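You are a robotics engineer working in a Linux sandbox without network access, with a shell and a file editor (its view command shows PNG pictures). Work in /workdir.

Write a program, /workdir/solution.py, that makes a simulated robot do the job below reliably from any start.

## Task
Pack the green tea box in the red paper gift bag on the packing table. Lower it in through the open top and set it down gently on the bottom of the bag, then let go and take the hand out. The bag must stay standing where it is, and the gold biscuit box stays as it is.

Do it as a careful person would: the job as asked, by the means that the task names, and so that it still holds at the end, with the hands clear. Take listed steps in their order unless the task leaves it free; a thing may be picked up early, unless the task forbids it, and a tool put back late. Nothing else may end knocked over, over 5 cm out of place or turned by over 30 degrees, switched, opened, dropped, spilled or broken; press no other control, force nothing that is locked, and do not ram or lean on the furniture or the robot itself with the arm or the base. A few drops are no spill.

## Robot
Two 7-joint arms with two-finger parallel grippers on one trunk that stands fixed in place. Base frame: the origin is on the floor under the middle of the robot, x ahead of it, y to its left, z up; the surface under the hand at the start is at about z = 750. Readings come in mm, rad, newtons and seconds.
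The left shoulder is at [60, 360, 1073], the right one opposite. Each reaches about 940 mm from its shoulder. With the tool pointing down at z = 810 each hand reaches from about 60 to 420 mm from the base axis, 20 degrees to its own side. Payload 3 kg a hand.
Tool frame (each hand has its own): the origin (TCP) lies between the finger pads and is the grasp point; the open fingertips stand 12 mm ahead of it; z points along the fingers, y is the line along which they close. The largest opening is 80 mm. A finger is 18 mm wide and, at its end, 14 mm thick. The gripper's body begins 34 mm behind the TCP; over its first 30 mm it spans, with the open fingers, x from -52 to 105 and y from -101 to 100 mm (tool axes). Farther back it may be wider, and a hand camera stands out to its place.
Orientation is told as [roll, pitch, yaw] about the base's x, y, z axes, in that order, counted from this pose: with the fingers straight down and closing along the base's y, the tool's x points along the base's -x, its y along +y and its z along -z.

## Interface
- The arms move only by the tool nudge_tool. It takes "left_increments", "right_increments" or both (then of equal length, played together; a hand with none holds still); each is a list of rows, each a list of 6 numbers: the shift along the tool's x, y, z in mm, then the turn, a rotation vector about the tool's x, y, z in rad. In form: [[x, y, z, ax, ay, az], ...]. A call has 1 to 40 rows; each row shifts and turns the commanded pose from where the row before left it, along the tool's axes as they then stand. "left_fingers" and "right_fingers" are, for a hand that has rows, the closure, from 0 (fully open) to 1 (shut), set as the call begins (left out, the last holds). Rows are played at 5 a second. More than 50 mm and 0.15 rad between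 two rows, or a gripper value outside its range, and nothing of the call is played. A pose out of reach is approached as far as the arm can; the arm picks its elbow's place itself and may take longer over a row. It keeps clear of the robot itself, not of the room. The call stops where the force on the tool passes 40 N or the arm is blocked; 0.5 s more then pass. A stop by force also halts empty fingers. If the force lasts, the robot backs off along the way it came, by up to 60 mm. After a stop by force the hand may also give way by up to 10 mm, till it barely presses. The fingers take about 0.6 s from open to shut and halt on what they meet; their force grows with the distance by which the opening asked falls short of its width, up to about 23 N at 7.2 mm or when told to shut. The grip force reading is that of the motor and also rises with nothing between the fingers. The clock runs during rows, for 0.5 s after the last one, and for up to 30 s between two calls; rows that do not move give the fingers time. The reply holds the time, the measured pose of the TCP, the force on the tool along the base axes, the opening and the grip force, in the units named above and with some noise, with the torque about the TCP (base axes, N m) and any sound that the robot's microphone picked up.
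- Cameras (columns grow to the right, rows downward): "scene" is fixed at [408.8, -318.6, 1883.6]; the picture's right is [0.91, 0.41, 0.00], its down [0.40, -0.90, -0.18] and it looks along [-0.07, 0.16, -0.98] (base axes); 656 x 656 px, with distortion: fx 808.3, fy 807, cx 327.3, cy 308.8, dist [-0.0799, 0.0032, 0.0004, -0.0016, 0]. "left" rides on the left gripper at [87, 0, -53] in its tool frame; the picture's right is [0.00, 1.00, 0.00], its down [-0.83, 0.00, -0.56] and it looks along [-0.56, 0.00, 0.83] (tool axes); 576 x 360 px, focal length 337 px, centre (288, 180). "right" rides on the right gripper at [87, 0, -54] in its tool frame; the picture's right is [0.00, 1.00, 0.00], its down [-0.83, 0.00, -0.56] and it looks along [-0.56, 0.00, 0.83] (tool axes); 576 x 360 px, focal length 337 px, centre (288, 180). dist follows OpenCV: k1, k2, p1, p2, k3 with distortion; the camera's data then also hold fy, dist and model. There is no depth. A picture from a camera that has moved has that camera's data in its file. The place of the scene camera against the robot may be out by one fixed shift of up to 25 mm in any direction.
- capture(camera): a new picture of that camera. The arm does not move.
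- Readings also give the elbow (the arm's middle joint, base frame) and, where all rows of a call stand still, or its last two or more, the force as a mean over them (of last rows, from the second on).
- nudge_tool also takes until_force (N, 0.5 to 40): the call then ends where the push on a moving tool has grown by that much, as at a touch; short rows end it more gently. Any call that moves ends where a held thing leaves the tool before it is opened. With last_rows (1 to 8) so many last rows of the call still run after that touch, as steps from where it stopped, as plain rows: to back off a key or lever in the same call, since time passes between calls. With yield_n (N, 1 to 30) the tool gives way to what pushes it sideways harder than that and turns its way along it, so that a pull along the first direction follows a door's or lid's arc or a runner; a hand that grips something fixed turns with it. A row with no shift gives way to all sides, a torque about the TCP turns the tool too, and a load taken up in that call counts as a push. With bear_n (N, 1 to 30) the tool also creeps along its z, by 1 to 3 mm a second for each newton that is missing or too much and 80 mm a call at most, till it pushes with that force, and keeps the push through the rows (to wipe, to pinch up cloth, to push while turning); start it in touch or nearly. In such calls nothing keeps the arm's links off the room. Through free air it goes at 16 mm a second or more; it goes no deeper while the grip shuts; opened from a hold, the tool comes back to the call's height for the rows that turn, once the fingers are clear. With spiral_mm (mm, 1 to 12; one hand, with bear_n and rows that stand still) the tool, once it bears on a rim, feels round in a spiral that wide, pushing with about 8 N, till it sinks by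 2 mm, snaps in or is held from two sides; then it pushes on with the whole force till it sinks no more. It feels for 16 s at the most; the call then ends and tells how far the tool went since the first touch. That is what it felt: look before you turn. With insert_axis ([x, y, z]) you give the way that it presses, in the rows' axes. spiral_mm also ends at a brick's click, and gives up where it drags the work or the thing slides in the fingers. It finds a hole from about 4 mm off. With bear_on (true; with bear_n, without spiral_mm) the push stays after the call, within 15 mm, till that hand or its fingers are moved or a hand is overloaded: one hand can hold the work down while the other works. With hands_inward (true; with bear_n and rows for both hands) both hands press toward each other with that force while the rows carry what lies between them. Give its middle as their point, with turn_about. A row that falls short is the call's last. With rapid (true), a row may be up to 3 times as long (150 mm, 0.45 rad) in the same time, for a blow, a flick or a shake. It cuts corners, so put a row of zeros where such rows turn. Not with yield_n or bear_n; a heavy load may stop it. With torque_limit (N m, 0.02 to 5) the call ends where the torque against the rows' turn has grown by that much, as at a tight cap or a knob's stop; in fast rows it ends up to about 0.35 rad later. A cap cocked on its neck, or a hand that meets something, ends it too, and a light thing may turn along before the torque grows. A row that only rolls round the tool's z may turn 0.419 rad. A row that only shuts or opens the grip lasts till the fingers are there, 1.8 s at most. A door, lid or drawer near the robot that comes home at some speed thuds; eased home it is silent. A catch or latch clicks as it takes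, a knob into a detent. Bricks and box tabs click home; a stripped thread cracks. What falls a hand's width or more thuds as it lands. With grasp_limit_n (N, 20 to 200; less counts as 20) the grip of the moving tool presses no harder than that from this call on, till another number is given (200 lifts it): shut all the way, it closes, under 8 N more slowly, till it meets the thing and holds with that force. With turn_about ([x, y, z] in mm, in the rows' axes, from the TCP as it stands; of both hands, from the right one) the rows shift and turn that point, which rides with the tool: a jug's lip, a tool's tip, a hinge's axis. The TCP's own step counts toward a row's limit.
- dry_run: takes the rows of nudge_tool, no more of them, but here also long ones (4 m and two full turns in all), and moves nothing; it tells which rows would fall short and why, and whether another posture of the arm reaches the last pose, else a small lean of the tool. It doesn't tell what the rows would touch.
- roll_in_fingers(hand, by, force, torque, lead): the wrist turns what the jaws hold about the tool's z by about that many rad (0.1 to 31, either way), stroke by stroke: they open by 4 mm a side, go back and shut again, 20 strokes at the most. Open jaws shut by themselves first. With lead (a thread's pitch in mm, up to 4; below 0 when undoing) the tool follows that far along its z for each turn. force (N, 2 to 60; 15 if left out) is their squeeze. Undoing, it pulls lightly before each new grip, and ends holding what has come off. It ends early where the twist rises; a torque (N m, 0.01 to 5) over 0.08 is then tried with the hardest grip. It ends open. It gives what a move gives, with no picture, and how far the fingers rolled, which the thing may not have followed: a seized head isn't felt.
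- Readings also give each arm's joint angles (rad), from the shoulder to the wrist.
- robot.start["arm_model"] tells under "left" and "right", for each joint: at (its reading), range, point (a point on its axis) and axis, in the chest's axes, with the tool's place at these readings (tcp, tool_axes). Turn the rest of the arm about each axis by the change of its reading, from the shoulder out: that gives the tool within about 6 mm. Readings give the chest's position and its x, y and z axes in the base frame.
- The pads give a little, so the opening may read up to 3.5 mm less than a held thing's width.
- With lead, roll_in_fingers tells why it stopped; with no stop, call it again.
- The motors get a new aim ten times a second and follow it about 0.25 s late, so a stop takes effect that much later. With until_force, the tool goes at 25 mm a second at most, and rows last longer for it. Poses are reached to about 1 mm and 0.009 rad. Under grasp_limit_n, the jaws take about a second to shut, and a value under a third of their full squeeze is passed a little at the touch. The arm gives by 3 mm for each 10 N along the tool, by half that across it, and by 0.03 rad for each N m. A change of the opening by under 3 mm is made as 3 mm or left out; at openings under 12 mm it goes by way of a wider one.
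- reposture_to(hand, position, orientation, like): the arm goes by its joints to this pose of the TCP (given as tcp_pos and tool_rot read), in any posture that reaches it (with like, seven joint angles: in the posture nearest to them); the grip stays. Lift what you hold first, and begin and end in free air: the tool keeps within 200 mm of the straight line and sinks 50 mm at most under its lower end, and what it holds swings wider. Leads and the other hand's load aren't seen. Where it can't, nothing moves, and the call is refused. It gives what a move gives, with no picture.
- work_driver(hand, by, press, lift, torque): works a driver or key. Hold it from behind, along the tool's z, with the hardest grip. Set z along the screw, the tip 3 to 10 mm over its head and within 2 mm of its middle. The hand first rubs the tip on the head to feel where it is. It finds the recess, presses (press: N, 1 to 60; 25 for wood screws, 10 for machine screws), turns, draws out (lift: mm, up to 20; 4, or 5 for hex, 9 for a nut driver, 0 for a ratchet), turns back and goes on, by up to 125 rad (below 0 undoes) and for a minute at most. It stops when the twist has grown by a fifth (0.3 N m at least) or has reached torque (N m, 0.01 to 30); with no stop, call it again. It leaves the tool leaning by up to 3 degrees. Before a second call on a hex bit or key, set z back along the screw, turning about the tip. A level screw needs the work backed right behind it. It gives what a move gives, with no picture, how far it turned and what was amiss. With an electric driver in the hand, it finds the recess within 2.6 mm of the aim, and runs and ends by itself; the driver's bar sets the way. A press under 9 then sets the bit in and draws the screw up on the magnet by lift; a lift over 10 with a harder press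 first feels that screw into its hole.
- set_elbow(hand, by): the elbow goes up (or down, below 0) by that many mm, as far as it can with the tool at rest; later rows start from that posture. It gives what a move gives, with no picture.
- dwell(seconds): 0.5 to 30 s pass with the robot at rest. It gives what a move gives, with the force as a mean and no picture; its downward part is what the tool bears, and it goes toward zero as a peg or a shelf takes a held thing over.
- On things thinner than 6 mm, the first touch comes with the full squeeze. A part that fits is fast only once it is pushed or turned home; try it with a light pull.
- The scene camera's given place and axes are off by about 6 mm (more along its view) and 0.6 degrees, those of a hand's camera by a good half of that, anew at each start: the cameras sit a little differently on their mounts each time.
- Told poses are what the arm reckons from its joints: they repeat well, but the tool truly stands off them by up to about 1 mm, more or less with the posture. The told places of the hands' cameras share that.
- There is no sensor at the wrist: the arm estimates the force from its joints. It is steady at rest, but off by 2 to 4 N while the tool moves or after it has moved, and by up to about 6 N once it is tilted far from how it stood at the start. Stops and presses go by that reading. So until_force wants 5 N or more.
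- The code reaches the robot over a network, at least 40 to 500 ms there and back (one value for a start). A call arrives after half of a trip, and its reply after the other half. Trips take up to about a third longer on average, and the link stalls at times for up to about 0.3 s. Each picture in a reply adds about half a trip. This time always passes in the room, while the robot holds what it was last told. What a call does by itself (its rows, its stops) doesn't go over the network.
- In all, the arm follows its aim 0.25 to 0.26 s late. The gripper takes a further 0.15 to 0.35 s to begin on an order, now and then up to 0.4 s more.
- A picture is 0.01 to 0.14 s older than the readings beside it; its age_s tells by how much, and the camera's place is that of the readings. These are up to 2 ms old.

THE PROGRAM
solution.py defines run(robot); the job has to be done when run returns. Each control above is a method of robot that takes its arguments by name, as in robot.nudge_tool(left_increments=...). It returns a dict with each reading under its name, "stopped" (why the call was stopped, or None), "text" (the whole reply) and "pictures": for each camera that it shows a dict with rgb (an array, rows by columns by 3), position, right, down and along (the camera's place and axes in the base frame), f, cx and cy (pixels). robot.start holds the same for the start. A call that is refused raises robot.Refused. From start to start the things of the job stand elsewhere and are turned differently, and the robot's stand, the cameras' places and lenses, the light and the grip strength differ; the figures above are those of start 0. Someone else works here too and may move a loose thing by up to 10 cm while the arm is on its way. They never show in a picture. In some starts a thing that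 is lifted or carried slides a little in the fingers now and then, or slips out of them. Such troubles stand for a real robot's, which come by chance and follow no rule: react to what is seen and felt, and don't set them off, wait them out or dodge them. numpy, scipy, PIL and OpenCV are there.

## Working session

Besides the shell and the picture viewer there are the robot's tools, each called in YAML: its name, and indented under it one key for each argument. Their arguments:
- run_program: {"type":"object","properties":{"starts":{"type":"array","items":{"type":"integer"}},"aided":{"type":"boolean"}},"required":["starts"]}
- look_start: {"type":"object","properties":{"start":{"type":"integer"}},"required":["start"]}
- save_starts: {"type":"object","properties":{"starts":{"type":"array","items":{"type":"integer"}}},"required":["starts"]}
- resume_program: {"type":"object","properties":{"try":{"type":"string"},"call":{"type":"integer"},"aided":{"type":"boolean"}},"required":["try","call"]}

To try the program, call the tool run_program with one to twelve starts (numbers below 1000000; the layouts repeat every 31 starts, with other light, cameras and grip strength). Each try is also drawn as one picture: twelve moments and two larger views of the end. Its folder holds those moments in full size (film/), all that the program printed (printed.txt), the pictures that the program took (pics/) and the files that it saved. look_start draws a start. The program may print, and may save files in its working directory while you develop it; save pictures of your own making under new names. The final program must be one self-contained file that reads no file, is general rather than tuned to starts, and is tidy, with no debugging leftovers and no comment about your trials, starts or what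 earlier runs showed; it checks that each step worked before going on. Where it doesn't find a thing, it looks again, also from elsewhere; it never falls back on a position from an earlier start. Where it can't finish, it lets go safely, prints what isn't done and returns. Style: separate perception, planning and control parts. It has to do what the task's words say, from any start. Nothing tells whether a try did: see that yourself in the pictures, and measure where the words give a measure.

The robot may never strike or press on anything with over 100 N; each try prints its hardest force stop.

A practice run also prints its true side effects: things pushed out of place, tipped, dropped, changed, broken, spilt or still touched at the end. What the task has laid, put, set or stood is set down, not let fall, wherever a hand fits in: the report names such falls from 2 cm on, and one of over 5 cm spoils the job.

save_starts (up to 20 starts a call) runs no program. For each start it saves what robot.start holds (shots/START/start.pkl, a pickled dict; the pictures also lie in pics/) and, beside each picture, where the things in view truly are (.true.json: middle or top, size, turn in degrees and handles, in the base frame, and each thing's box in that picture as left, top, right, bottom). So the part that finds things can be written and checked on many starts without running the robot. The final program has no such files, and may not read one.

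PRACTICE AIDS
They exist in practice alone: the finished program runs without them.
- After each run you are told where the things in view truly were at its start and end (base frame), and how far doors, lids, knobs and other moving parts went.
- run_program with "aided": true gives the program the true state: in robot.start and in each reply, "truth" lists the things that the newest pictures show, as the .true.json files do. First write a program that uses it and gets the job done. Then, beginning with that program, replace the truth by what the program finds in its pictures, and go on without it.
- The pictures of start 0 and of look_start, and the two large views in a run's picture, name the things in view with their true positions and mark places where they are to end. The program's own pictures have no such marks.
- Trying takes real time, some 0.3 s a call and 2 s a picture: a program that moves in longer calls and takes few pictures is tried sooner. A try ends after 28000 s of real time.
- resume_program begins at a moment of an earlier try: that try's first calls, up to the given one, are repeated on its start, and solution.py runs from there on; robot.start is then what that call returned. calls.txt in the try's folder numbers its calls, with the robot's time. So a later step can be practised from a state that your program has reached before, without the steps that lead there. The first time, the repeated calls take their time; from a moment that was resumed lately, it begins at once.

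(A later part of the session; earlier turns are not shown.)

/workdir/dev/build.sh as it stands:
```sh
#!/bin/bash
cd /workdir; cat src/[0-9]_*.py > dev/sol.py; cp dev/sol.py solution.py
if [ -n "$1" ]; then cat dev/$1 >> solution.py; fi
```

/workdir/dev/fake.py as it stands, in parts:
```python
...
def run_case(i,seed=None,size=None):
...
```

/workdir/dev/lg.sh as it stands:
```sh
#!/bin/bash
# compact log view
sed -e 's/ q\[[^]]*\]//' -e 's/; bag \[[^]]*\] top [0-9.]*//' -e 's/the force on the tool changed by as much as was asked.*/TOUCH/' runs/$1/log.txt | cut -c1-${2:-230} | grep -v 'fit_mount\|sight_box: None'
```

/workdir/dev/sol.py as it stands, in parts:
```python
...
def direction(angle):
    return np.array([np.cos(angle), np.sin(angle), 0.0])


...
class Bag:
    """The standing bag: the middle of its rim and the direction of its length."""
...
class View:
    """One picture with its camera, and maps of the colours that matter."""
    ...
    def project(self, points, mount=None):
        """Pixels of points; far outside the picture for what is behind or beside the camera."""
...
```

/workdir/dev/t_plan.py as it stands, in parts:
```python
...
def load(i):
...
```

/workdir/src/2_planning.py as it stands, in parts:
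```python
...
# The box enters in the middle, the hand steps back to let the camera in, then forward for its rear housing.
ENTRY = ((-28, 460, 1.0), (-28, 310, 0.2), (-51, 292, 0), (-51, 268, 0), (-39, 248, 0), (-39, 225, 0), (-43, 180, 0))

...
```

```bash
cd /workdir; python3 - <<'EOF'
p='src/2_planning.py'; s=open(p).read()
s=s.replace("""ENTRY = ((-28, 460, 1.0), (-28, 310, 0.2), (-51, 292, 0), (-51, 268, 0), (-39, 248, 0), (-39, 225, 0), (-43, 180, 0))""",
"""ENTRY = ((-28, 460, 1.0), (-28, 370, 0.8), (-28, 310, 0.45), (-51, 292, 0), (-51, 268, 0), (-39, 248, 0), (-39, 225, 0),
         (-43, 180, 0))""")
open(p,'w').write(s)
EOF
bash dev/build.sh tail.py; cat > dev/t_l1.py <<'EOF'
import sys; sys.path.insert(0,'dev')
import fake
from fake import *
lay=fake.layout
for i in (1,32):
  for out in (-3,0,3,6,9):
    def layout(k):
        d,sc=lay(k); return d,replace(sc,bag=Bag(sc.bag.centre+out*direction(-0.44),sc.bag.yaw))
    fake.layout=layout
    run_case(i)
EOF
timeout 500 python3 dev/t_l1.py
```

```text
 1 [813. 361.] y45 h130: rep0.6 | Pack l ln22 o28 w70 g38 3s | OK 9s
 1 [813. 361.] y45 h130: rep0.6 | Pack l ln22 o28 w70 g39 3s | OK 9s
 1 [813. 361.] y45 h130: rep0.6 | Pack l ln22 o28 w70 g40 3s | OK 9s
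 1 [813. 361.] y45 h130: rep0.6 | Pack l ln22 o28 w70 g41 3s | OK 11s
 1 [813. 361.] y45 h130: rep0.6 | Setback: no arm finds a way to take the box into the bag. | Setback: no arm finds a way to take the box into the bag. | Not done: the tea box is not packed in the bag. 25s
32 [813. 361.] y45 h130: Pack l ln22 o28 w70 g38 3s | OK 12s
32 [813. 361.] y45 h130: Pack l ln22 o28 w70 g39 3s | OK 11s
32 [813. 361.] y45 h130: rep0.6 | Pack l ln22 o28 w70 g40 3s | OK 10s
32 [813. 361.] y45 h130: rep0.6 | Pack l ln22 o28 w70 g41 3s | OK 10s
32 [813. 361.] y45 h130: rep0.6 | Pack l ln22 o28 w70 g42 6s | rep0.4 | OK 12s
```

run_program:
  starts: [1,32,63,20,21,22,23,24,25,26,27,29]
  aided: true

```text
start 1: the program ran to its end; ended at 100 s after 24 calls; force stops 0; side effects: none; picture: runs/031_start1/film.png
truly, at the start (base frame, mm): tea box middle [813.0, 361.0, 815.0], turned -135.0 degrees; red gift bag middle [743.0, 35.0, 883.0]; red cord middle [701.0, 83.0, 1009.0]
truly, at the end (base frame, mm): tea box middle [694.0, 10.0, 816.0], turned -43.0 degrees; red gift bag middle [744.0, 33.0, 883.0]; red cord middle [701.0, 81.0, 1010.0]
Pack h130 l ln22 o28 w70 gap43
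The tea box is in the bag.

start 32: the program ran to its end; ended at 253 s after 116 calls; force stops 0; side effects: none; picture: runs/031_start32/film.png
truly, at the start (base frame, mm): tea box middle [813.0, 361.0, 815.0], turned -135.0 degrees; red gift bag middle [743.0, 35.0, 883.0]; red cord middle [700.0, 83.0, 1009.0]
truly, at the end (base frame, mm): tea box middle [536.0, 71.0, 772.0], turned 175.0 degrees; red gift bag middle [755.0, 19.0, 883.0]; red cord middle [708.0, 64.0, 1009.0]
Pack h130 l ln22 o28 w70 gap40
Setback: the box slipped out of the fingers.
Pack h130 l ln22 o28 w70 gap47
Setback: the box slipped out of the fingers.
Setback: the tea box could not be made out.
Setback: the tea box could not be made out.
Setback: the tea box could not be made out.
Setback: the tea box could not be made out.
Setback: the tea box could not be made out.
Not done: the tea box is not packed in the bag.

start 63: the program ran to its end; ended at 172 s after 40 calls; force stops 0; side effects: none; picture: runs/031_start63/film.png
truly, at the start (base frame, mm): tea box middle [813.0, 361.0, 815.0], turned -135.0 degrees; red gift bag middle [743.0, 35.0, 883.0]; red cord middle [701.0, 83.0, 1009.0]
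truly, at the end (base frame, mm): tea box middle [694.0, 11.0, 816.0], turned -43.0 degrees; red gift bag middle [743.0, 34.0, 883.0]; red cord middle [701.0, 83.0, 1010.0]; white box middle [236.0, -731.0, 1201.0], turned -135.0 degrees; shoe box lid middle [210.0, -727.0, 1155.0], turned to -0.0 degrees (shut 0.0, open 150.0); shoe box middle [199.0, -737.0, 1086.0], turned -135.0 degrees
truly, parts that move: shoe box lid turns from 0 (shut) to 150 (open) degrees: -0 at the start, -0 to -0 on the way, -0 at the end
Pack h130 l ln22 o28 w70 gap41
Setback: no arm finds a way to take the box into the bag.
The tea box is in the bag.

start 20: the program ran to its end; ended at 166 s after 79 calls; force stops 0; side effects: none; picture: runs/031_start20/film.png
truly, at the start (base frame, mm): tea box middle [319.0, -120.0, 815.0], turned -90.0 degrees; red gift bag middle [501.0, -400.0, 883.0]; red cord middle [437.0, -396.0, 1009.0]
truly, at the end (base frame, mm): tea box middle [394.0, -192.0, 772.0], turned -101.0 degrees; red gift bag middle [508.0, -402.0, 883.0]; red cord middle [444.0, -395.0, 1009.0]; biscuit box middle [483.0, -123.0, 815.0], turned -72.0 degrees
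Pack h130 r ln22 o28 w70 gap44
Setback: the box slipped out of the fingers.
Setback: the tea box could not be made out.
Setback: the tea box could not be made out.
Setback: the tea box could not be made out.
Setback: the tea box could not be made out.
Setback: the tea box could not be made out.
Setback: the tea box could not be made out.
Not done: the tea box is not packed in the bag.

start 21: the program ran to its end; ended at 84 s after 26 calls; force stops 0; side effects: none; picture: runs/031_start21/film.png
truly, at the start (base frame, mm): tea box middle [566.0, 319.0, 815.0], turned -164.0 degrees; red gift bag middle [501.0, -50.0, 883.0]; red cord middle [437.0, -46.0, 1009.0]
truly, at the end (base frame, mm): tea box middle [489.0, 5.0, 816.0], turned 171.0 degrees; red gift bag middle [501.0, -50.0, 883.0]; red cord middle [437.0, -46.0, 1009.0]
Pack h130 l ln22 o28 w70 gap50
The tea box is in the bag.

start 22: the program ran to its end; ended at 86 s after 26 calls; force stops 0; side effects: none; picture: runs/031_start22/film.png
truly, at the start (base frame, mm): tea box middle [632.0, 4.0, 815.0], turned 43.0 degrees; red gift bag middle [501.0, -350.0, 883.0]; red cord middle [437.0, -346.0, 1009.0]
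truly, at the end (base frame, mm): tea box middle [489.0, -294.0, 816.0], turned 172.0 degrees; red gift bag middle [501.0, -350.0, 883.0]; red cord middle [437.0, -347.0, 1009.0]
Pack h130 r ln22 o28 w70 gap27
The tea box is in the bag.

start 23: the program ran to its end; ended at 92 s after 23 calls; force stops 0; side effects: none; picture: runs/031_start23/film.png
truly, at the start (base frame, mm): tea box middle [591.0, 124.0, 815.0], turned -92.0 degrees; red gift bag middle [501.0, -350.0, 883.0]; red cord middle [437.0, -346.0, 1009.0]
truly, at the end (base frame, mm): tea box middle [494.0, -296.0, 816.0], turned -8.0 degrees; red gift bag middle [503.0, -350.0, 883.0]; red cord middle [439.0, -346.0, 1010.0]; red cord middle [584.0, -356.0, 928.0]
Pack h130 r ln22 o28 w70 gap48
The tea box is in the bag.

start 24: the program ran to its end; ended at 139 s after 46 calls; force stops 0; side effects: none; picture: runs/031_start24/film.png
truly, at the start (base frame, mm): tea box middle [515.0, 140.0, 815.0], turned -113.0 degrees; red gift bag middle [551.0, -100.0, 883.0]; red cord middle [487.0, -96.0, 1009.0]
truly, at the end (base frame, mm): tea box middle [537.0, -49.0, 816.0], turned 172.0 degrees; red gift bag middle [551.0, -100.0, 883.0]; red cord middle [487.0, -97.0, 1009.0]
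Move h130 l ln35 o0 w54 gap15 to [460. 210.]
Pack h130 l ln22 o28 w70 gap46
The tea box is in the bag.

start 25: the program ran to its end; ended at 83 s after 27 calls; force stops 0; side effects: none; picture: runs/031_start25/film.png
truly, at the start (base frame, mm): tea box middle [356.0, 330.0, 815.0], turned -90.0 degrees; red gift bag middle [501.0, 50.0, 883.0]; red cord middle [437.0, 54.0, 1009.0]
truly, at the end (base frame, mm): tea box middle [481.0, -2.0, 816.0], turned 2.0 degrees; red gift bag middle [501.0, 50.0, 883.0]; red cord middle [437.0, 54.0, 1009.0]; red cord middle [582.0, 46.0, 928.0]
Pack h130 r ln22 o28 w70 gap27
The tea box is in the bag.

start 26: the program ran to its end; ended at 86 s after 25 calls; force stops 0; side effects: none; picture: runs/031_start26/film.png
truly, at the start (base frame, mm): tea box middle [331.0, -70.0, 815.0], turned -90.0 degrees; red gift bag middle [501.0, -350.0, 883.0]; red cord middle [437.0, -346.0, 1009.0]
truly, at the end (base frame, mm): tea box middle [492.0, -295.0, 816.0], turned -9.0 degrees; red gift bag middle [501.0, -350.0, 883.0]; red cord middle [437.0, -347.0, 1009.0]
Pack h130 r ln22 o28 w70 gap34
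The tea box is in the bag.

start 27: the program ran to its end; ended at 90 s after 27 calls; force stops 0; side effects: none; picture: runs/031_start27/film.png
truly, at the start (base frame, mm): tea box middle [314.0, -120.0, 815.0], turned -90.0 degrees; red gift bag middle [501.0, -400.0, 883.0]; red cord middle [437.0, -396.0, 1009.0]
truly, at the end (base frame, mm): tea box middle [488.0, -344.0, 816.0], turned 171.0 degrees; red gift bag middle [501.0, -400.0, 883.0]; red cord middle [437.0, -397.0, 1009.0]
Pack h130 r ln22 o28 w70 gap43
The tea box is in the bag.

start 29: the program ran to its end; ended at 84 s after 25 calls; force stops 0; side effects: none; picture: runs/031_start29/film.png
truly, at the start (base frame, mm): tea box middle [593.0, -32.0, 815.0], turned 65.0 degrees; red gift bag middle [501.0, -350.0, 883.0]; red cord middle [437.0, -346.0, 1009.0]; red cord middle [582.0, -355.0, 928.0]
truly, at the end (base frame, mm): tea box middle [495.0, -296.0, 816.0], turned 172.0 degrees; red gift bag middle [501.0, -350.0, 883.0]; red cord middle [437.0, -347.0, 1009.0]; red cord middle [582.0, -355.0, 928.0]
Pack h130 r ln22 o28 w70 gap20
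The tea box is in the bag.
```

View /workdir/runs/031_start32/film.png

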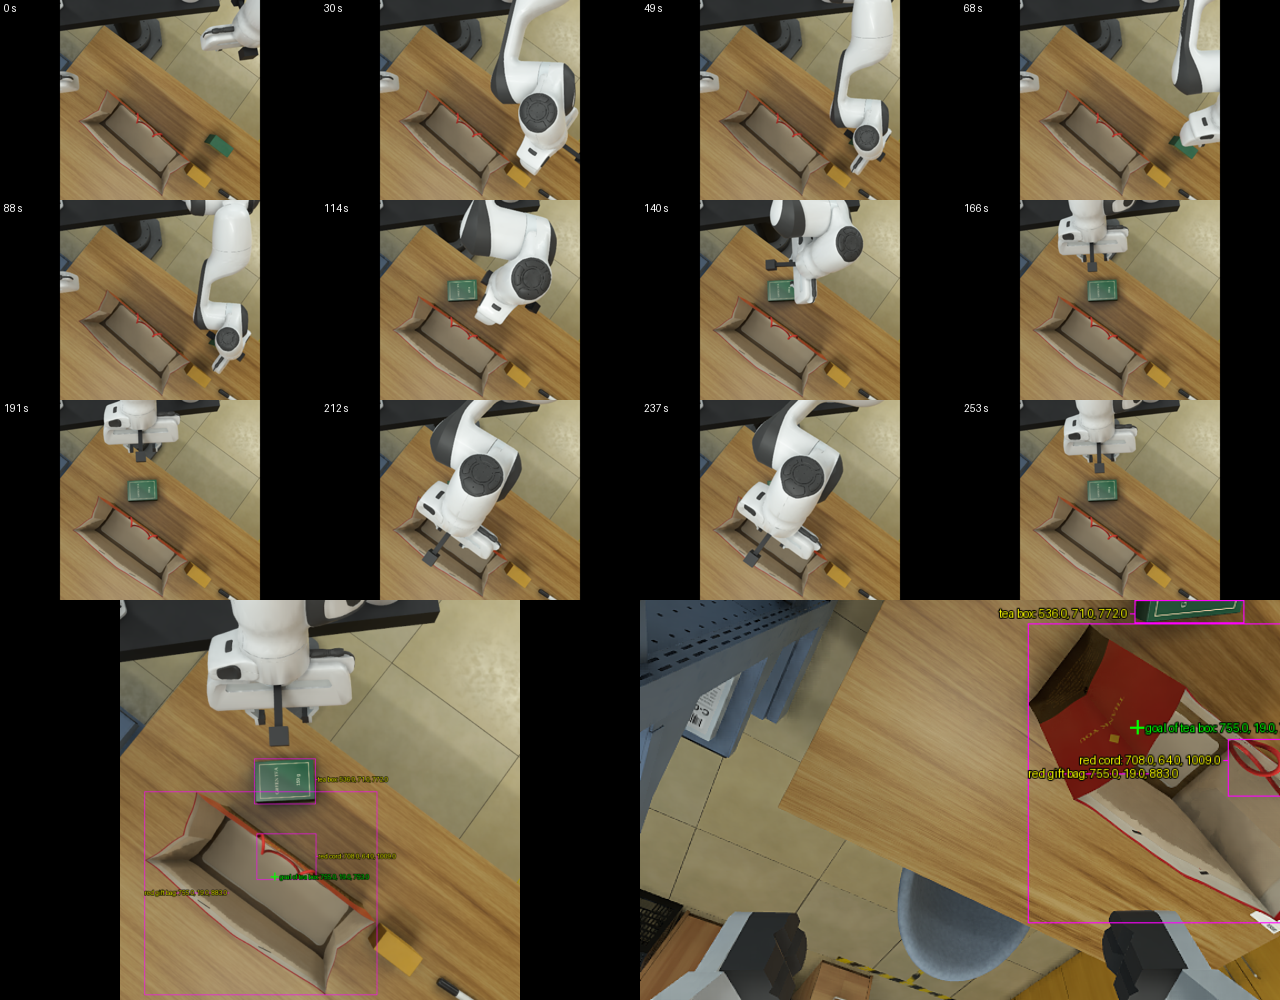

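View /workdir/runs/031_start20/film.png

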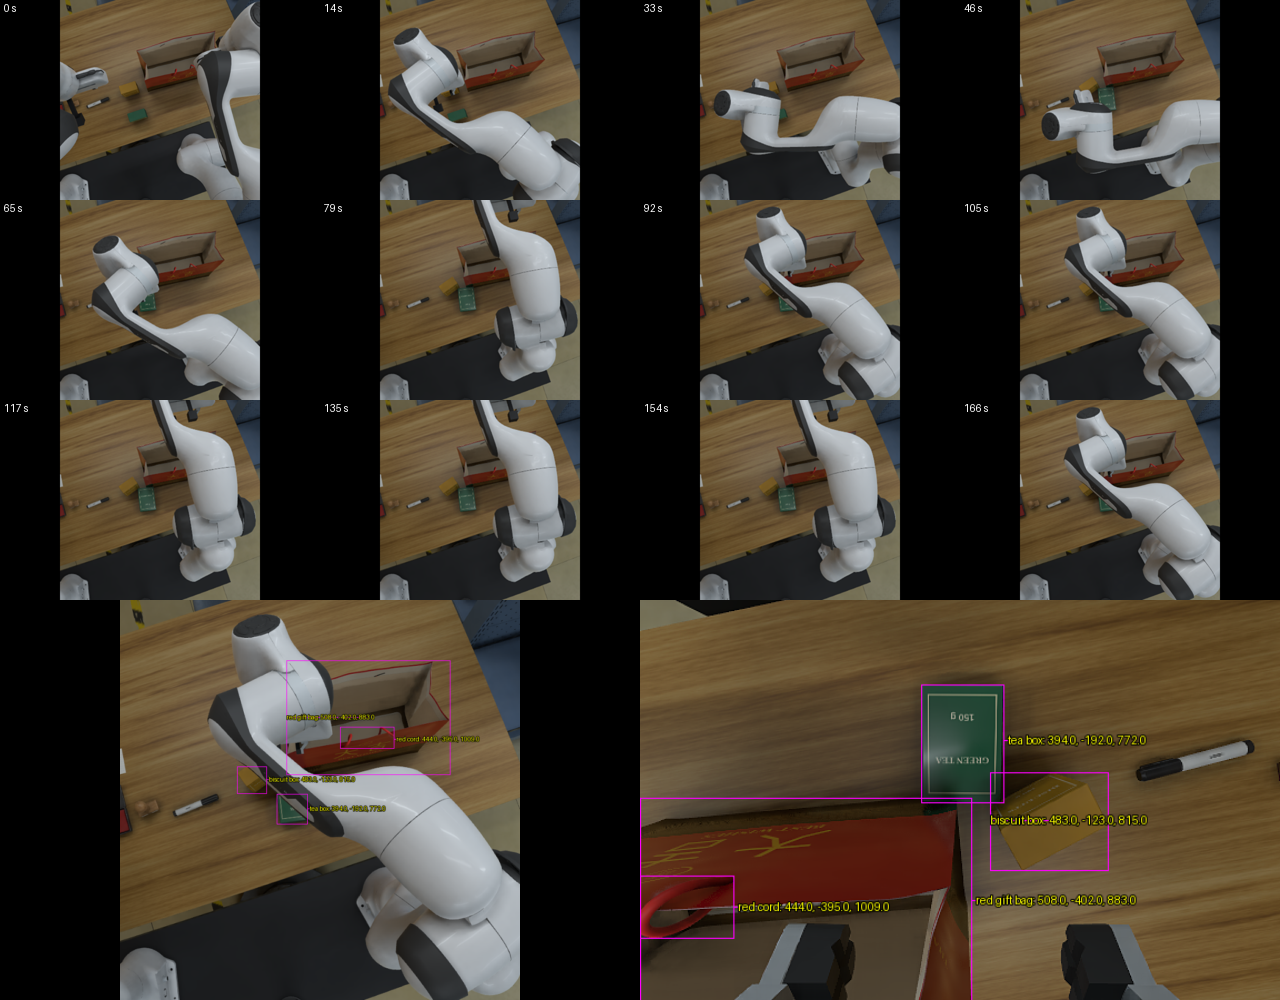

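```bash
cd /workdir; bash dev/lg.sh 031_start32 200 | head -75; echo ======; bash dev/lg.sh 031_start20 200 | head -50
```

```text
    sight_box: tea [826.9 362.  815. ] y45.1 m0.80 True
    sight_box: tea [776.2 310.8 815. ] y-30.0 m0.37 False
    sight_box: tea [816.8 360.6 815. ] y45.4 m0.94 True
    sight_box: gold [931.3 259.2 815. ] y44.2 m0.86 True
    sight_box: gold [ 602.4 -104.6  815. ] y-64.4 m0.42 False
    sight_box: gold [872.9 264.9 815. ] y68.0 m0.64 True
  t15 l 26r [ 645.2  169.1 1194. ] hd-50 ln-62 w79.9 F[0.2, -0.7, -2.2]  
  pic0 left TRUE tea [813.0, 361.0, 815.0] y-135.0 t0
    fit_rim: [ 745.    33.5 1046. ] y41.6 m0.94 len940 ends230
  t24 l 38r [ 778.6  321.9 1194.9] hd45 ln-26 w79.9 F[-1.5, 0.5, 0.6]  
  pic1 left TRUE tea [813.0, 361.0, 815.0] y-135.0 t0
    sight_box: tea [813.8 360.1 815. ] y45.0 m0.95 True
    sight_box: gold [917.2 254.6 815. ] y45.0 m0.84 True
Pack h130 l ln22 o28 w70 gap40
  t30 l 4r [ 778.4  321.7 1195.1] hd45 ln-26 w70.1 F[-1.6, 0.4, 0.8]  
  t38 l 35r [810.5 357.9 949.7] hd-135 ln22 w70.1 F[-2.0, -0.6, 0.0]  
  pic2 left TRUE tea [813.0, 361.0, 815.0] y-135.0 t0
    refit: [814.3 360.7 815. ] y44.6 m1.00
  t43 l 19r [833.4 380.7 870.5] hd-135 ln22 w70.1 F[-1.2, -1.0, 0.7]  
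  pic3 left TRUE tea [813.0, 361.0, 815.0] y-135.0 t0
    sight_held_box: d[-0.1  0.  -0.1] swing-0.2
  t45 l 5r [833.4 380.3 870.7] hd-136 ln22 w44.2 F[-0.7, -0.7, 0.7]  
  t47 l 6r [833.7 380.3 930. ] hd-135 ln22 w0.0 F[-0.3, -1.1, -1.7] stopped in row 6 (left hand): the held thing left the tool; the commanded pose is now the measured one 
Setback: the box slipped out of the fingers.
  t49 l 4r [833.6 380.4 930. ] hd-135 ln22 w55.9 F[0.2, 0.1, -1.4]  
  t51 l 5r [ 833.8  380.5 1102.2] hd-135 ln22 w55.9 F[-0.7, 0.0, -1.6]  
  t62 l 40r [ 716.9   96.6 1257.6] hd-29 ln-22 w55.9 F[0.7, 1.2, -0.5]  
  t64 l 4r [ 708.3   74.3 1269.8] hd-48 ln-26 w55.9 F[0.9, -0.3, -1.2]  
  pic4 left TRUE tea [822.0, 378.0, 815.0] y-135.0 t0
    fit_rim: [ 744.8   34.4 1046. ] y41.7 m0.97 len970 ends260
    sight_box: tea [805.6 335.9 815. ] y0.0 m0.26 False
  t68 l 14r [ 779.8  380.4 1192.8] hd-0 ln-25 w55.9 F[-0.2, 0.2, -0.9]  
  pic5 left TRUE tea [822.0, 378.0, 815.0] y-135.0 t0
    sight_box: tea [823.5 378.  815. ] y44.6 m0.97 True
    sight_box: gold [918.  254.7 815. ] y44.8 m0.85 True
Pack h130 l ln22 o28 w70 gap47
  t74 l 4r [ 779.8  380.1 1192.9] hd-0 ln-25 w70.1 F[-0.3, 0.2, -0.8]  
  t82 l 40r [821.4 375.2 987.6] hd-135 ln22 w70.1 F[-0.3, -0.7, -0.1]  
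  t84 l 1r [821.3 375.1 949.4] hd-135 ln22 w70.1 F[-1.7, 0.2, 0.1]  
  pic6 left TRUE tea [822.0, 378.0, 815.0] y-135.0 t0
    refit: [823.4 377.5 815. ] y44.2 m1.00
  t88 l 18r [843.  397.6 871. ] hd-136 ln22 w70.1 F[-0.3, -0.6, -0.3]  
  pic7 left TRUE tea [822.0, 378.0, 815.0] y-135.0 t0
    sight_held_box: d[-0.7  0.4  0.5] swing-0.2
  t91 l 5r [843.  397.4 871.2] hd-136 ln22 w44.2 F[-0.6, -0.8, 0.2]  
  t92 l 5r [843.8 398.  929.8] hd-136 ln22 w44.2 F[-0.1, -0.3, -3.7]  
  t96 l 12r [ 844.1  397.8 1212.8] hd-135 ln22 w44.2 F[-0.8, 1.2, -1.5]  
    entry side 1 tw5 ease20 rim0.7
    plan_giving_way: [ 519.6 -260.9 1326. ]
  t99 r 8r [ 519.4 -261.1 1325.7] hd170 ln0 w79.9 F[-1.3, -1.8, -2.1]  
  t108 l 40r [ 608.8  187.  1214.2] hd51 ln10 w0.0 F[0.6, 0.4, -1.5] stopped in row 40 (left hand): the held thing left the tool; the commanded pose is now the measured one TEXT time: 107.6 | left_tcp
Setback: the box slipped out of the fingers.
  t110 l 4r [ 608.6  186.9 1214.2] hd51 ln10 w56.2 F[0.5, 0.2, -1.4]  
  reposture left [-0.07, 0.1, 0.34, 1.58, 0.12, 1.54, -1.98] -> [-0.44, 0.12, 0.74, 1.58, 0.07, 1.54, -1.95] asked [-0.47, 0.12, 0.78, 1.58, 0.07, 1.54, -1.95] t114.4
  t119 l 20r [ 708.6   76.  1269.9] hd-48 ln-25 w56.2 F[-0.8, 0.2, -1.0]  
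  pic8 left TRUE tea [536.0, 71.0, 772.0] y175.0 t90
    fit_rim: [ 756.2   19.1 1046. ] y46.7 m0.96 len950 ends255
    sight_box: tea [538.2  75.9 795. ] y85.5 m0.79 False
  t129 l 40r [ 562.1  233.2 1207.2] hd-150 ln-26 w56.2 F[-1.4, -0.8, -0.3]  
  t132 l 10r [ 608.4  242.  1192.9] hd-90 ln-26 w56.2 F[0.5, -0.5, 0.4]  
  pic9 left TRUE tea [536.0, 71.0, 772.0] y175.0 t90
    sight_box: tea [527.3  70.6 795. ] y85.3 m0.79 False
  t135 l 8r [ 531.7  125.7 1153. ] hd-95 ln-26 w56.2 F[-0.5, 0.3, 0.2]  
  pic10 left TRUE tea [536.0, 71.0, 772.0] y175.0 t90
    sight_box: tea [529.3 106.  795. ] y-4.4 m0.41 True
  pic11 scene TRUE tea [536.0, 71.0, 772.0] y175.0 t90
  pic12 left TRUE tea [536.0, 71.0, 772.0] y175.0 t90
  pic13 right TRUE tea [536.0, 71.0, 772.0] y175.0 t90
    sight_box: tea [552.3  76.9 815. ] y77.3 m0.49 True
    sight_box: tea [529.3 106.  795. ] y-4.4 m0.41 True
    sight_box: tea [537.1  73.4 772.5] y85.2 m0.92 False
  t140 l 8r [ 541.8  128.1 1159.1] hd-95 ln-26 w56.2 F[-0.2, -0.8, -0.9]  
  pic14 left TRUE tea [536.0, 71.0, 772.0] y175.0 t90
    sight_box: tea [530.2 106.5 795. ] y-4.6 m0.40 True
  pic15 scene TRUE tea [536.0, 71.0, 772.0] y175.0 t90
======
    sight_box: tea [ 327.4 -107.7  815. ] y-89.8 m0.81 True
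    sight_box: tea [ 340.3 -109.8  815. ] y60.0 m0.22 False
    sight_box: gold [ 474.4 -103.6  815. ] y-89.8 m0.83 True
    sight_box: gold [ 460.8 -117.4  815. ] y68.4 m0.70 True
    sight_box: gold [ 462.4 -120.8  815. ] y-89.7 m0.87 True
  t7 r 8r [ 567.3 -388.  1269.4] hd178 ln-26 w80.0 F[3.9, -1.0, -0.9]  
  pic0 right TRUE tea [319.0, -120.0, 815.0] y-90.0 t0
    fit_rim: [ 500.2 -401.  1046. ] y86.6 m0.99 len990 ends280
    plan_giving_way: [ 478.5  146.5 1326. ]
  t10 l 8r [ 477.7  146.8 1326.6] hd-160 ln0 w80.0 F[0.4, -0.7, -1.6]  
  t14 r 14r [ 381.6 -108.1 1194.3] hd-180 ln-26 w80.0 F[3.0, -1.9, 0.8]  
  pic1 right TRUE tea [319.0, -120.0, 815.0] y-90.0 t0
    sight_box: tea [ 318.5 -119.9  815. ] y-89.4 m0.76 True
    sight_box: gold [ 464.3 -122.2  815. ] y86.3 m0.68 False
  t16 r 8r [ 517.7 -120.1 1192.9] hd-179 ln-26 w80.0 F[4.1, -1.7, 0.2]  
  pic2 right TRUE tea [319.0, -120.0, 815.0] y-90.0 t0
    sight_box: gold [ 468.4 -120.6  815. ] y-88.3 m0.77 True
Pack h130 r ln22 o28 w70 gap44
  t22 r 4r [ 517.4 -120.1 1193.2] hd-179 ln-26 w70.1 F[3.9, -1.1, 0.2]  
  reposture right [0.21, 0.15, 0.22, 1.54, 0.16, 1.87, 0.44] -> [0.87, 0.17, -0.52, 1.53, 0.24, 1.89, 0.36] asked [0.92, 0.17, -0.58, 1.53, 0.25, 1.9, 0.35] t24.0
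  t33 r 40r [ 333.6 -116.5 1109.8] hd72 ln19 w70.1 F[1.3, -1.6, 0.9]  
  t35 r 7r [ 319.6 -116.1  950.1] hd91 ln22 w70.1 F[1.5, -1.9, -1.0]  
  pic3 right TRUE tea [319.0, -120.0, 815.0] y-90.0 t0
    refit: [ 319.1 -118.3  815. ] y-89.5 m0.88
  t39 r 18r [ 319.  -145.9  870.8] hd91 ln22 w70.1 F[2.0, -0.4, 0.0]  
  pic4 right TRUE tea [319.0, -120.0, 815.0] y-90.0 t0
    sight_held_box: d[-2.1  0.6  0.7] swing-0.4
  t42 r 5r [ 319.1 -145.8  870.9] hd91 ln22 w44.0 F[2.0, -0.5, 0.0]  
  t43 r 6r [ 294.3 -148.7  931.2] hd91 ln22 w44.0 F[0.6, -0.3, -2.9]  
  t46 r 12r [ 293.1 -148.7 1144.5] hd91 ln22 w34.1 F[-0.7, -1.7, -1.1] stopped in row 10 (right hand): the held thing left the tool; the commanded pose is now the measured one TEXT time: 45.8 | left_t
Setback: the box slipped out of the fingers.
  t48 r 4r [ 292.9 -148.8 1144.5] hd91 ln22 w56.4 F[-0.1, -2.2, -0.7]  
  t59 r 40r [ 536.6 -385.9 1259.2] hd-164 ln-22 w56.4 F[1.3, -0.2, 0.9]  
  t60 r 4r [ 556.2 -404.6 1268.6] hd177 ln-26 w56.4 F[4.4, -2.2, 1.3]  
  pic5 right TRUE tea [394.0, -192.0, 772.0] y-101.0 t90
    fit_rim: [ 507.  -402.5 1046. ] y83.9 m0.98 len955 ends275
    sight_box: tea [ 340.  -187.3  795. ] y-11.5 m0.51 False
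  t65 r 14r [ 346.7 -148.7 1192.1] hd180 ln-25 w56.4 F[6.1, -0.1, -0.4]  
  pic6 right TRUE tea [394.0, -192.0, 772.0] y-101.0 t90
    sight_box: tea [ 394.6 -193.8  772.5] y-10.7 m0.60 True
  t67 r 8r [ 449.4 -203.9 1132.8] hd170 ln-26 w56.4 F[3.5, -1.0, 0.5]  
  pic7 right TRUE tea [394.0, -192.0, 772.0] y-101.0 t90
    sight_box: tea [ 393.9 -193.   772.5] y-11.1 m0.64 True
  t70 r 8r [ 448.3 -203.5 1158.6] hd169 ln-26 w56.4 F[4.3, -1.4, -1.2]  
  pic8 right TRUE tea [394.0, -192.0, 772.0] y-101.0 t90
    sight_box: tea [ 393.7 -193.4  772.5] y-11.1 m0.62 True
  t73 r 8r [ 447.5 -204.3 1132.9] hd169 ln-26 w56.4 F[3.6, -1.1, 0.2]  
  pic9 right TRUE tea [394.0, -192.0, 772.0] y-101.0 t90
    sight_box: tea [ 393.5 -193.1  772.5] y-11.2 m0.65 True
Setback: the tea box could not be made out.
```

```bash
cd /workdir; cat > dev/t_flat.py <<'EOF'
import sys,pickle; sys.path.insert(0,'dev')
from sol import *
tiles=[]
for run,ids in (('031_start32',(9,10,14,16)),('031_start20',(6,7,8,9))):
    P=pickle.load(open(f'runs/{run}/pics.pkl','rb'))
    for i in ids:
        p=P[i]; v=View(p,p['cam']!='scene',np.zeros(6))
        t=[x for x in p['truth']['things'] if x['name']=='tea box'][0] if isinstance(p['truth'],dict) else [x for x in p['truth'] if x['name']=='tea box'][0]
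        c=v.project(np.array([t['centre']],float))[0].astype(int); c=np.clip(c,80,[v.width-80,v.height-80])
        sl=np.s_[c[1]-80:c[1]+80,c[0]-80:c[0]+80]
        g=(v.green*255).astype(np.uint8)
        b=np.clip(128+200*v.blueness,0,255).astype(np.uint8); r=np.clip(128+200*v.redness,0,255).astype(np.uint8)
        tiles.append(np.vstack([p['rgb'][sl][...,::-1]]+[np.dstack([x[sl]]*3) for x in (g,r,b)]))
cv2.imwrite('dev/m.png',cv2.resize(np.hstack(tiles),None,fx=1.3,fy=1.3))
EOF
python3 dev/t_flat.py; cat dev/t_gloss.py | head -40
```

```text
import sys; sys.path.insert(0,'dev')
from ovh import *
import sol,glob
np.set_printoptions(suppress=True,precision=1,linewidth=200)
cases=[]
for r in sorted(glob.glob('runs/012*')):
    s=r.split('start')[1]; d=pickle.load(open(f'shots/{s}/start.pkl','rb')); M={}
    for h in HANDS:
        T0=Frame(np.array(d[h+'_tcp_pos']),Rotation.from_euler('xyz',d[h+'_tool_rot']).as_matrix()@TOOL_AT_ZERO)
        M[h]=fit_mount(View(d['pictures'][h],True,np.zeros(6)),T0,d[h+'_gripper_width'])
    n=0
    for k,p in enumerate(load(r[5:])):
        if p['cam']=='scene' or not 1180<p['state'][p['cam']+'_tcp_pos'][2]<1200 or n>=2: continue
        t=p['truth']; t=t['things'] if isinstance(t,dict) else t; t={x['name']:x for x in t}
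        cases.append((s,k,View(p,True,M[p['cam']]),t)); n+=1
for name,col in (('biscuit box','gold'),('tea box','green')):
  for g in ():
    sol.GLOSS_SINE=g; out=[]
    for s,k,v,t in cases:
        if name not in t or t[name]['tilt']: continue
        r=sight_box(v,getattr(v,col),(UPRIGHT,))
        if r and r.match>0.5: out.append(f"{s}:{flat_distance(r.block.centre,t[name]['centre']):.1f}/{r.match*100:.0f}{'' if r.whole else 'c'}")
    print(name,g,' '.join(out))
print([ (s,t['biscuit box']['centre'],t['biscuit box']['size']) for s,k,v,t in cases if s=='12'][:1])
ims=[]; seen=set()
for s,k,v,t in cases:
    if s in seen or 'tea box' not in t: continue
    seen.add(s); c=t['tea box']['centre']; C=Clutter([v],Block.resting(c,np.radians(t['tea box']['yaw']),UPRIGHT))
    g=level_grid(2.5,TABLE_Z); px=v.project(g.reshape(-1,3)); rgb=load(f'012_start{s}')[k]['rgb']
    im=np.stack([v.sample(rgb[...,i],px)*v.shows(px) for i in (2,1,0)],-1).reshape(*g.shape).astype(np.uint8)
    d=C.distance(g.reshape(-1,3)).reshape(g.shape[:2]); im[d<2]=im[d<2]//2+np.array([127,0,0],np.uint8)
    i,j=int((c[0]-100)/2.5),int((c[1]+1050)/2.5); im=np.pad(im,((200,200),(200,200),(0,0))); ims.append(im[i+80:i+320,j+40:j+360][::-1,::-1].copy())
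mont(ims,'dev/m.png',4)
```

View /workdir/dev/m.png

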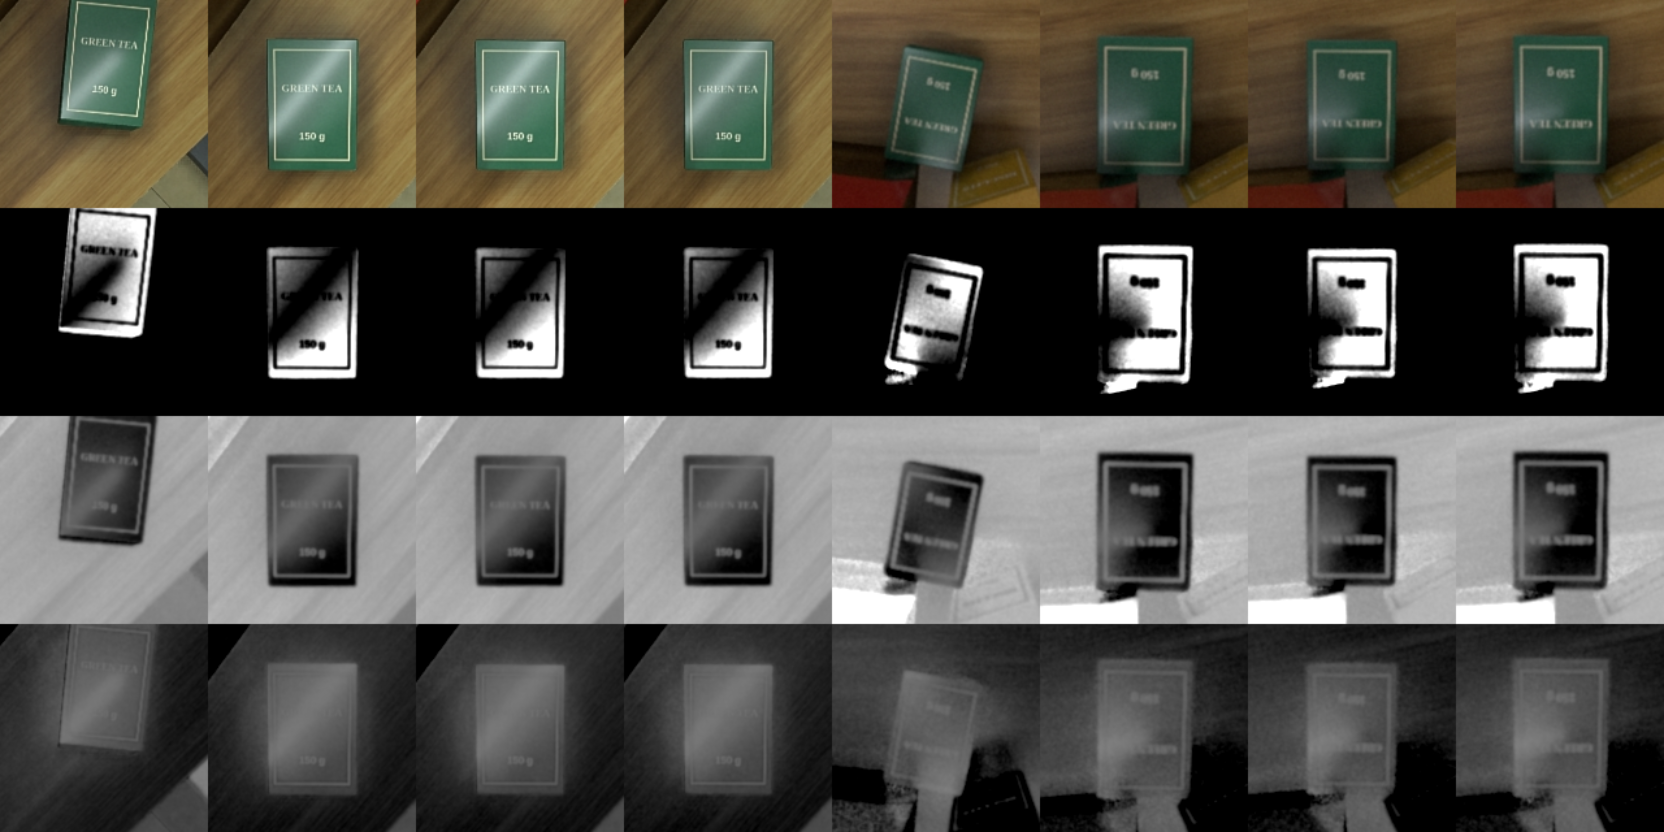

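```bash
cd /workdir; cat dev/tail_slip.py | head -60; for r in runs/012* runs/013* runs/029* runs/031*; do if grep -q "left the tool" $r/log.txt $r/printed.txt $r/calls.txt 2>/dev/null; then echo $r; cat $r/log.txt $r/printed.txt 2>/dev/null | grep -B2 "left the tool" | sed -e 's/ q\[[^]]*\]//' | cut -c1-150; fi; done; grep -h sight_held_box runs/029*/log.txt runs/031*/log.txt | sort | uniq | awk '{print}' | head -100 | column -c 200
```

```text
# ---------------- development tail ----------------
import pickle as _pickle, time as _time
np.set_printoptions(suppress=True, linewidth=200, precision=1)
_PICS = []
import builtins as _bi
_LOG = open("log.txt", "w")
def print(*a):
    _bi.print(*a, file=_LOG, flush=True)
    if not str(a[0]).startswith(" "): _bi.print(*a)
def _truth(reply):
    t = reply.get("truth")
    if not t: return ""
    out = []
    for x in (t["things"] if isinstance(t, dict) else t):
        if x["name"] == "tea box": out.append(f"tea {x.get('centre')} y{x.get('yaw')} t{x.get('tilt')}")
        if x["name"] == "red gift bag": out.append(f"bag {np.mean(x['corners'], axis=0) if 'corners' in x else x.get('centre')} top {x.get('top_z')}")
    return " TRUE " + "; ".join(out)
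_nudge = Body.nudge
def nudge(self, hand, rows, **o):
    try: return _nudge(self, hand, rows, **o)
    finally:
        r = self.readings; p = self.pose(hand)
        print(f"  t{r['time']:.0f} {hand[0]} {len(rows)}r {p.point} hd{np.degrees(wrap(p.heading)):.0f} ln{np.degrees(p.lean):.0f} w{r[hand+'_gripper_width']} F{r[hand+'_wrist_force']} q{np.round(r[hand+'_joint angles'],2).tolist()}", (r['stopped'] or '')[:110], ('TEXT ' + r['text'][:300].replace('\n', ' | ')) if any(k in r['text'] for k in ('short', 'reach', 'sound', 'heard', 'thud', 'block')) else '')
Body.nudge = nudge
def picture(self, camera):
    r = self.robot.capture(camera=camera); p = dict(r["pictures"][camera])
    print(f"  pic{len(_PICS)} {camera}{_truth(r)}")
    _PICS.append(dict(p, cam=camera, state={k: v for k, v in self.readings.items() if k not in ('pictures', 'text', 'truth')}, truth=r.get("truth")))
    return p
Body.picture = picture
def _log(name, show):
    f = globals()[name]
    def g(*a, **k):
        r = f(*a, **k); print(f"    {name}:", show(r, *a)); return r
    globals()[name] = g
_b = lambda b: f"{b.centre} y{np.degrees(wrap(b.yaw, np.pi)):.1f}"
_log("fit_rim", lambda r, *a: f"{_b(r.bag)} m{r.match:.2f} len{r.length:.0f} ends{r.ends:.0f}")
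_log("sight_box", lambda r, v, c, s: r and f"{'tea' if len(s) > 1 else 'gold'} {_b(r.block)} m{r.match:.2f} {r.whole}")
_log("sight_held_box", lambda r, v, t, e: r and f"d{r.centre - e.centre} swing{np.degrees(turn_vector(r.axes @ e.axes.T)[1]):.1f}")
_log("fit_mount", lambda r, *a: r if r is None else r[:3])
_log("plan_giving_way", lambda r, *a: r and r.end.pose.point)
_refit = refit_box
def refit_box(v, c, g, *a):
    r = _refit(v, c, g, *a)
    if a: print(f"    refit: {_b(r.block)} m{r.match:.2f}")
    return r
_pack = Job.pack
def pack(self, hand):
    p = plan_packing(self.body.stance(hand), self.scene)
    if p: print(f"    entry side {p.entry.side} tw{np.degrees(p.entry.twist):.0f} ease{np.degrees(p.entry.ease):.0f} rim{p.rim_gap:.1f} q{np.round(p.descent.end.joints, 2).tolist()}")
    return _pack(self, hand)
Job.pack = pack
def run(robot):
    try: Job(robot).run()
    finally: _pickle.dump(_PICS, open("pics.pkl", "wb"))

def _tea(r):
    t = r.get("truth"); t = t["things"] if isinstance(t, dict) else t
runs/012_start2
    sight_held_box: d[-3.5  0.2  2.2] swing0.3
  t70 r 5r [456.7 -62.5 871.7] hd-30 ln22 w44.2 F[-2.2, -1.5, 0.8]  
  t72 r 5r [455.3 -61.3 930.6] hd-31 ln22 w26.7 F[-0.2, 0.4, -0.3] stopped in row 5 (right hand): the held thing left the tool; the commanded pose is 
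--
  t98 r 5r [443.4 -47.4 871.1] hd-27 ln22 w44.6 F[-0.8, -1.1, 0.9]  
  t100 r 5r [441.3 -47.4 930.5] hd-26 ln22 w44.6 F[-2.5, -0.1, -2.6]  
  t102 r 12r [ 441.7  -48.  1121. ] hd-26 ln22 w31.4 F[-0.2, -0.6, 0.7] stopped in row 9 (right hand): the held thing left the tool; the commanded pos
runs/012_start5
  t37 l 5r [583.2 346.7 870.3] hd-150 ln22 w43.9 F[-2.2, -1.0, 1.6]  
  t39 l 6r [589.8 367.3 931.7] hd-150 ln22 w43.9 F[-0.6, -1.9, -4.1]  
  t41 l 12r [ 589.4  367.9 1038.9] hd-150 ln22 w0.0 F[-0.1, 0.3, -0.5] stopped in row 5 (left hand): the held thing left the tool; the commanded pose 
--
  t70 l 5r [563.8 354.1 871.2] hd31 ln22 w43.9 F[-1.8, -0.7, 1.8]  
  t72 l 5r [560.3 351.1 931.1] hd32 ln22 w43.9 F[-0.9, 2.2, -3.3]  
  t73 l 12r [ 560.8  351.  1004.1] hd32 ln22 w34.0 F[-1.9, -0.2, -1.7] stopped in row 4 (left hand): the held thing left the tool; the commanded pose 
runs/013_start5
  t72 l 2r [ 559.9  327.6 1137.5] hd31 ln0 w44.2 F[-1.9, 1.6, -2.8]  
  t73 l 2r [ 559.2  328.1 1182.4] hd31 ln0 w44.2 F[0.1, 0.7, -2.3]  
  t75 l 4r [ 559.4  329.4 1110.3] hd31 ln-0 w26.1 F[-2.2, 1.1, 2.5] stopped in row 4 (left hand): the held thing left the tool; the commanded pose is 
runs/013_start67
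  t35 l 2r [ 558.9  333.3 1183.3] hd30 ln0 w44.2 F[1.2, 0.3, -4.0]  
  t36 l 4r [ 558.7  334.8 1103.5] hd30 ln0 w44.2 F[0.6, -0.3, -0.4]  
  t38 l 5r [ 558.5  333.8 1002.8] hd30 ln0 w5.0 F[-0.4, 0.4, 1.4] stopped in row 5 (left hand): the held thing left the tool; the commanded pose is no
--
  t52 l 1r [558.5 333.6 873. ] hd30 ln0 w44.2 F[0.5, -0.7, -2.5]  
  t52 l 1r [559.5 333.8 894.3] hd30 ln0 w44.2 F[2.2, 0.1, -3.1]  
  t54 l 1r [558.8 333.3 912.4] hd30 ln-0 w2.6 F[0.5, -0.1, -0.9] stopped in row 1 (left hand): the held thing left the tool; the commanded pose is now
runs/029_start14
    sight_held_box: d[-2.1 -0.5  1. ] swing0.2
  t35 r 5r [459.6 -20.2 870.8] hd32 ln22 w44.1 F[0.6, 0.9, -0.2]  
  t37 r 6r [456.7 -20.2 912. ] hd32 ln22 w0.0 F[0.4, 1.3, -1.2] stopped in row 5 (right hand): the held thing left the tool; the commanded pose is now
runs/029_start17
    sight_held_box: d[-3.5  0.   2.5] swing-0.0
  t112 r 5r [575.  -39.8 870.5] hd157 ln22 w44.3 F[0.0, 1.7, -0.4]  
  t113 r 6r [575.9 -40.5 910.3] hd157 ln22 w1.0 F[-0.5, 0.7, -1.3] stopped in row 4 (right hand): the held thing left the tool; the commanded pose is 
--
    sight_held_box: d[-3.2 -0.1  2.4] swing-0.1
  t145 r 5r [579.3 -42.  870.6] hd156 ln22 w44.4 F[0.5, 0.6, -0.4]  
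  t146 r 6r [579.6 -41.  924.9] hd156 ln22 w15.8 F[0.3, 0.1, -1.0] stopped in row 6 (right hand): the held thing left the tool; the commanded pose is 
runs/029_start2
  t78 r 5r [497.6 -76.4 871.1] hd-31 ln22 w44.2 F[-0.9, 0.4, 1.0]  
  t80 r 5r [498.1 -73.4 930.6] hd-31 ln22 w44.2 F[0.5, -0.9, -2.5]  
  t81 r 12r [ 496.7  -74.1 1051.2] hd-30 ln21 w22.1 F[-1.6, 0.0, 0.4] stopped in row 6 (right hand): the held thing left the tool; the commanded pose 
runs/031_start20
  t42 r 5r [ 319.1 -145.8  870.9] hd91 ln22 w44.0 F[2.0, -0.5, 0.0]  
  t43 r 6r [ 294.3 -148.7  931.2] hd91 ln22 w44.0 F[0.6, -0.3, -2.9]  
  t46 r 12r [ 293.1 -148.7 1144.5] hd91 ln22 w34.1 F[-0.7, -1.7, -1.1] stopped in row 10 (right hand): the held thing left the tool; the commanded pos
runs/031_start32
    sight_held_box: d[-0.1  0.  -0.1] swing-0.2
  t45 l 5r [833.4 380.3 870.7] hd-136 ln22 w44.2 F[-0.7, -0.7, 0.7]  
  t47 l 6r [833.7 380.3 930. ] hd-135 ln22 w0.0 F[-0.3, -1.1, -1.7] stopped in row 6 (left hand): the held thing left the tool; the commanded pose is 
--
    plan_giving_way: [ 519.6 -260.9 1326. ]
  t99 r 8r [ 519.4 -261.1 1325.7] hd170 ln0 w79.9 F[-1.3, -1.8, -2.1]  
  t108 l 40r [ 608.8  187.  1214.2] hd51 ln10 w0.0 F[0.6, 0.4, -1.5] stopped in row 40 (left hand): the held thing left the tool; the commanded pose ibash: column: command not found
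```

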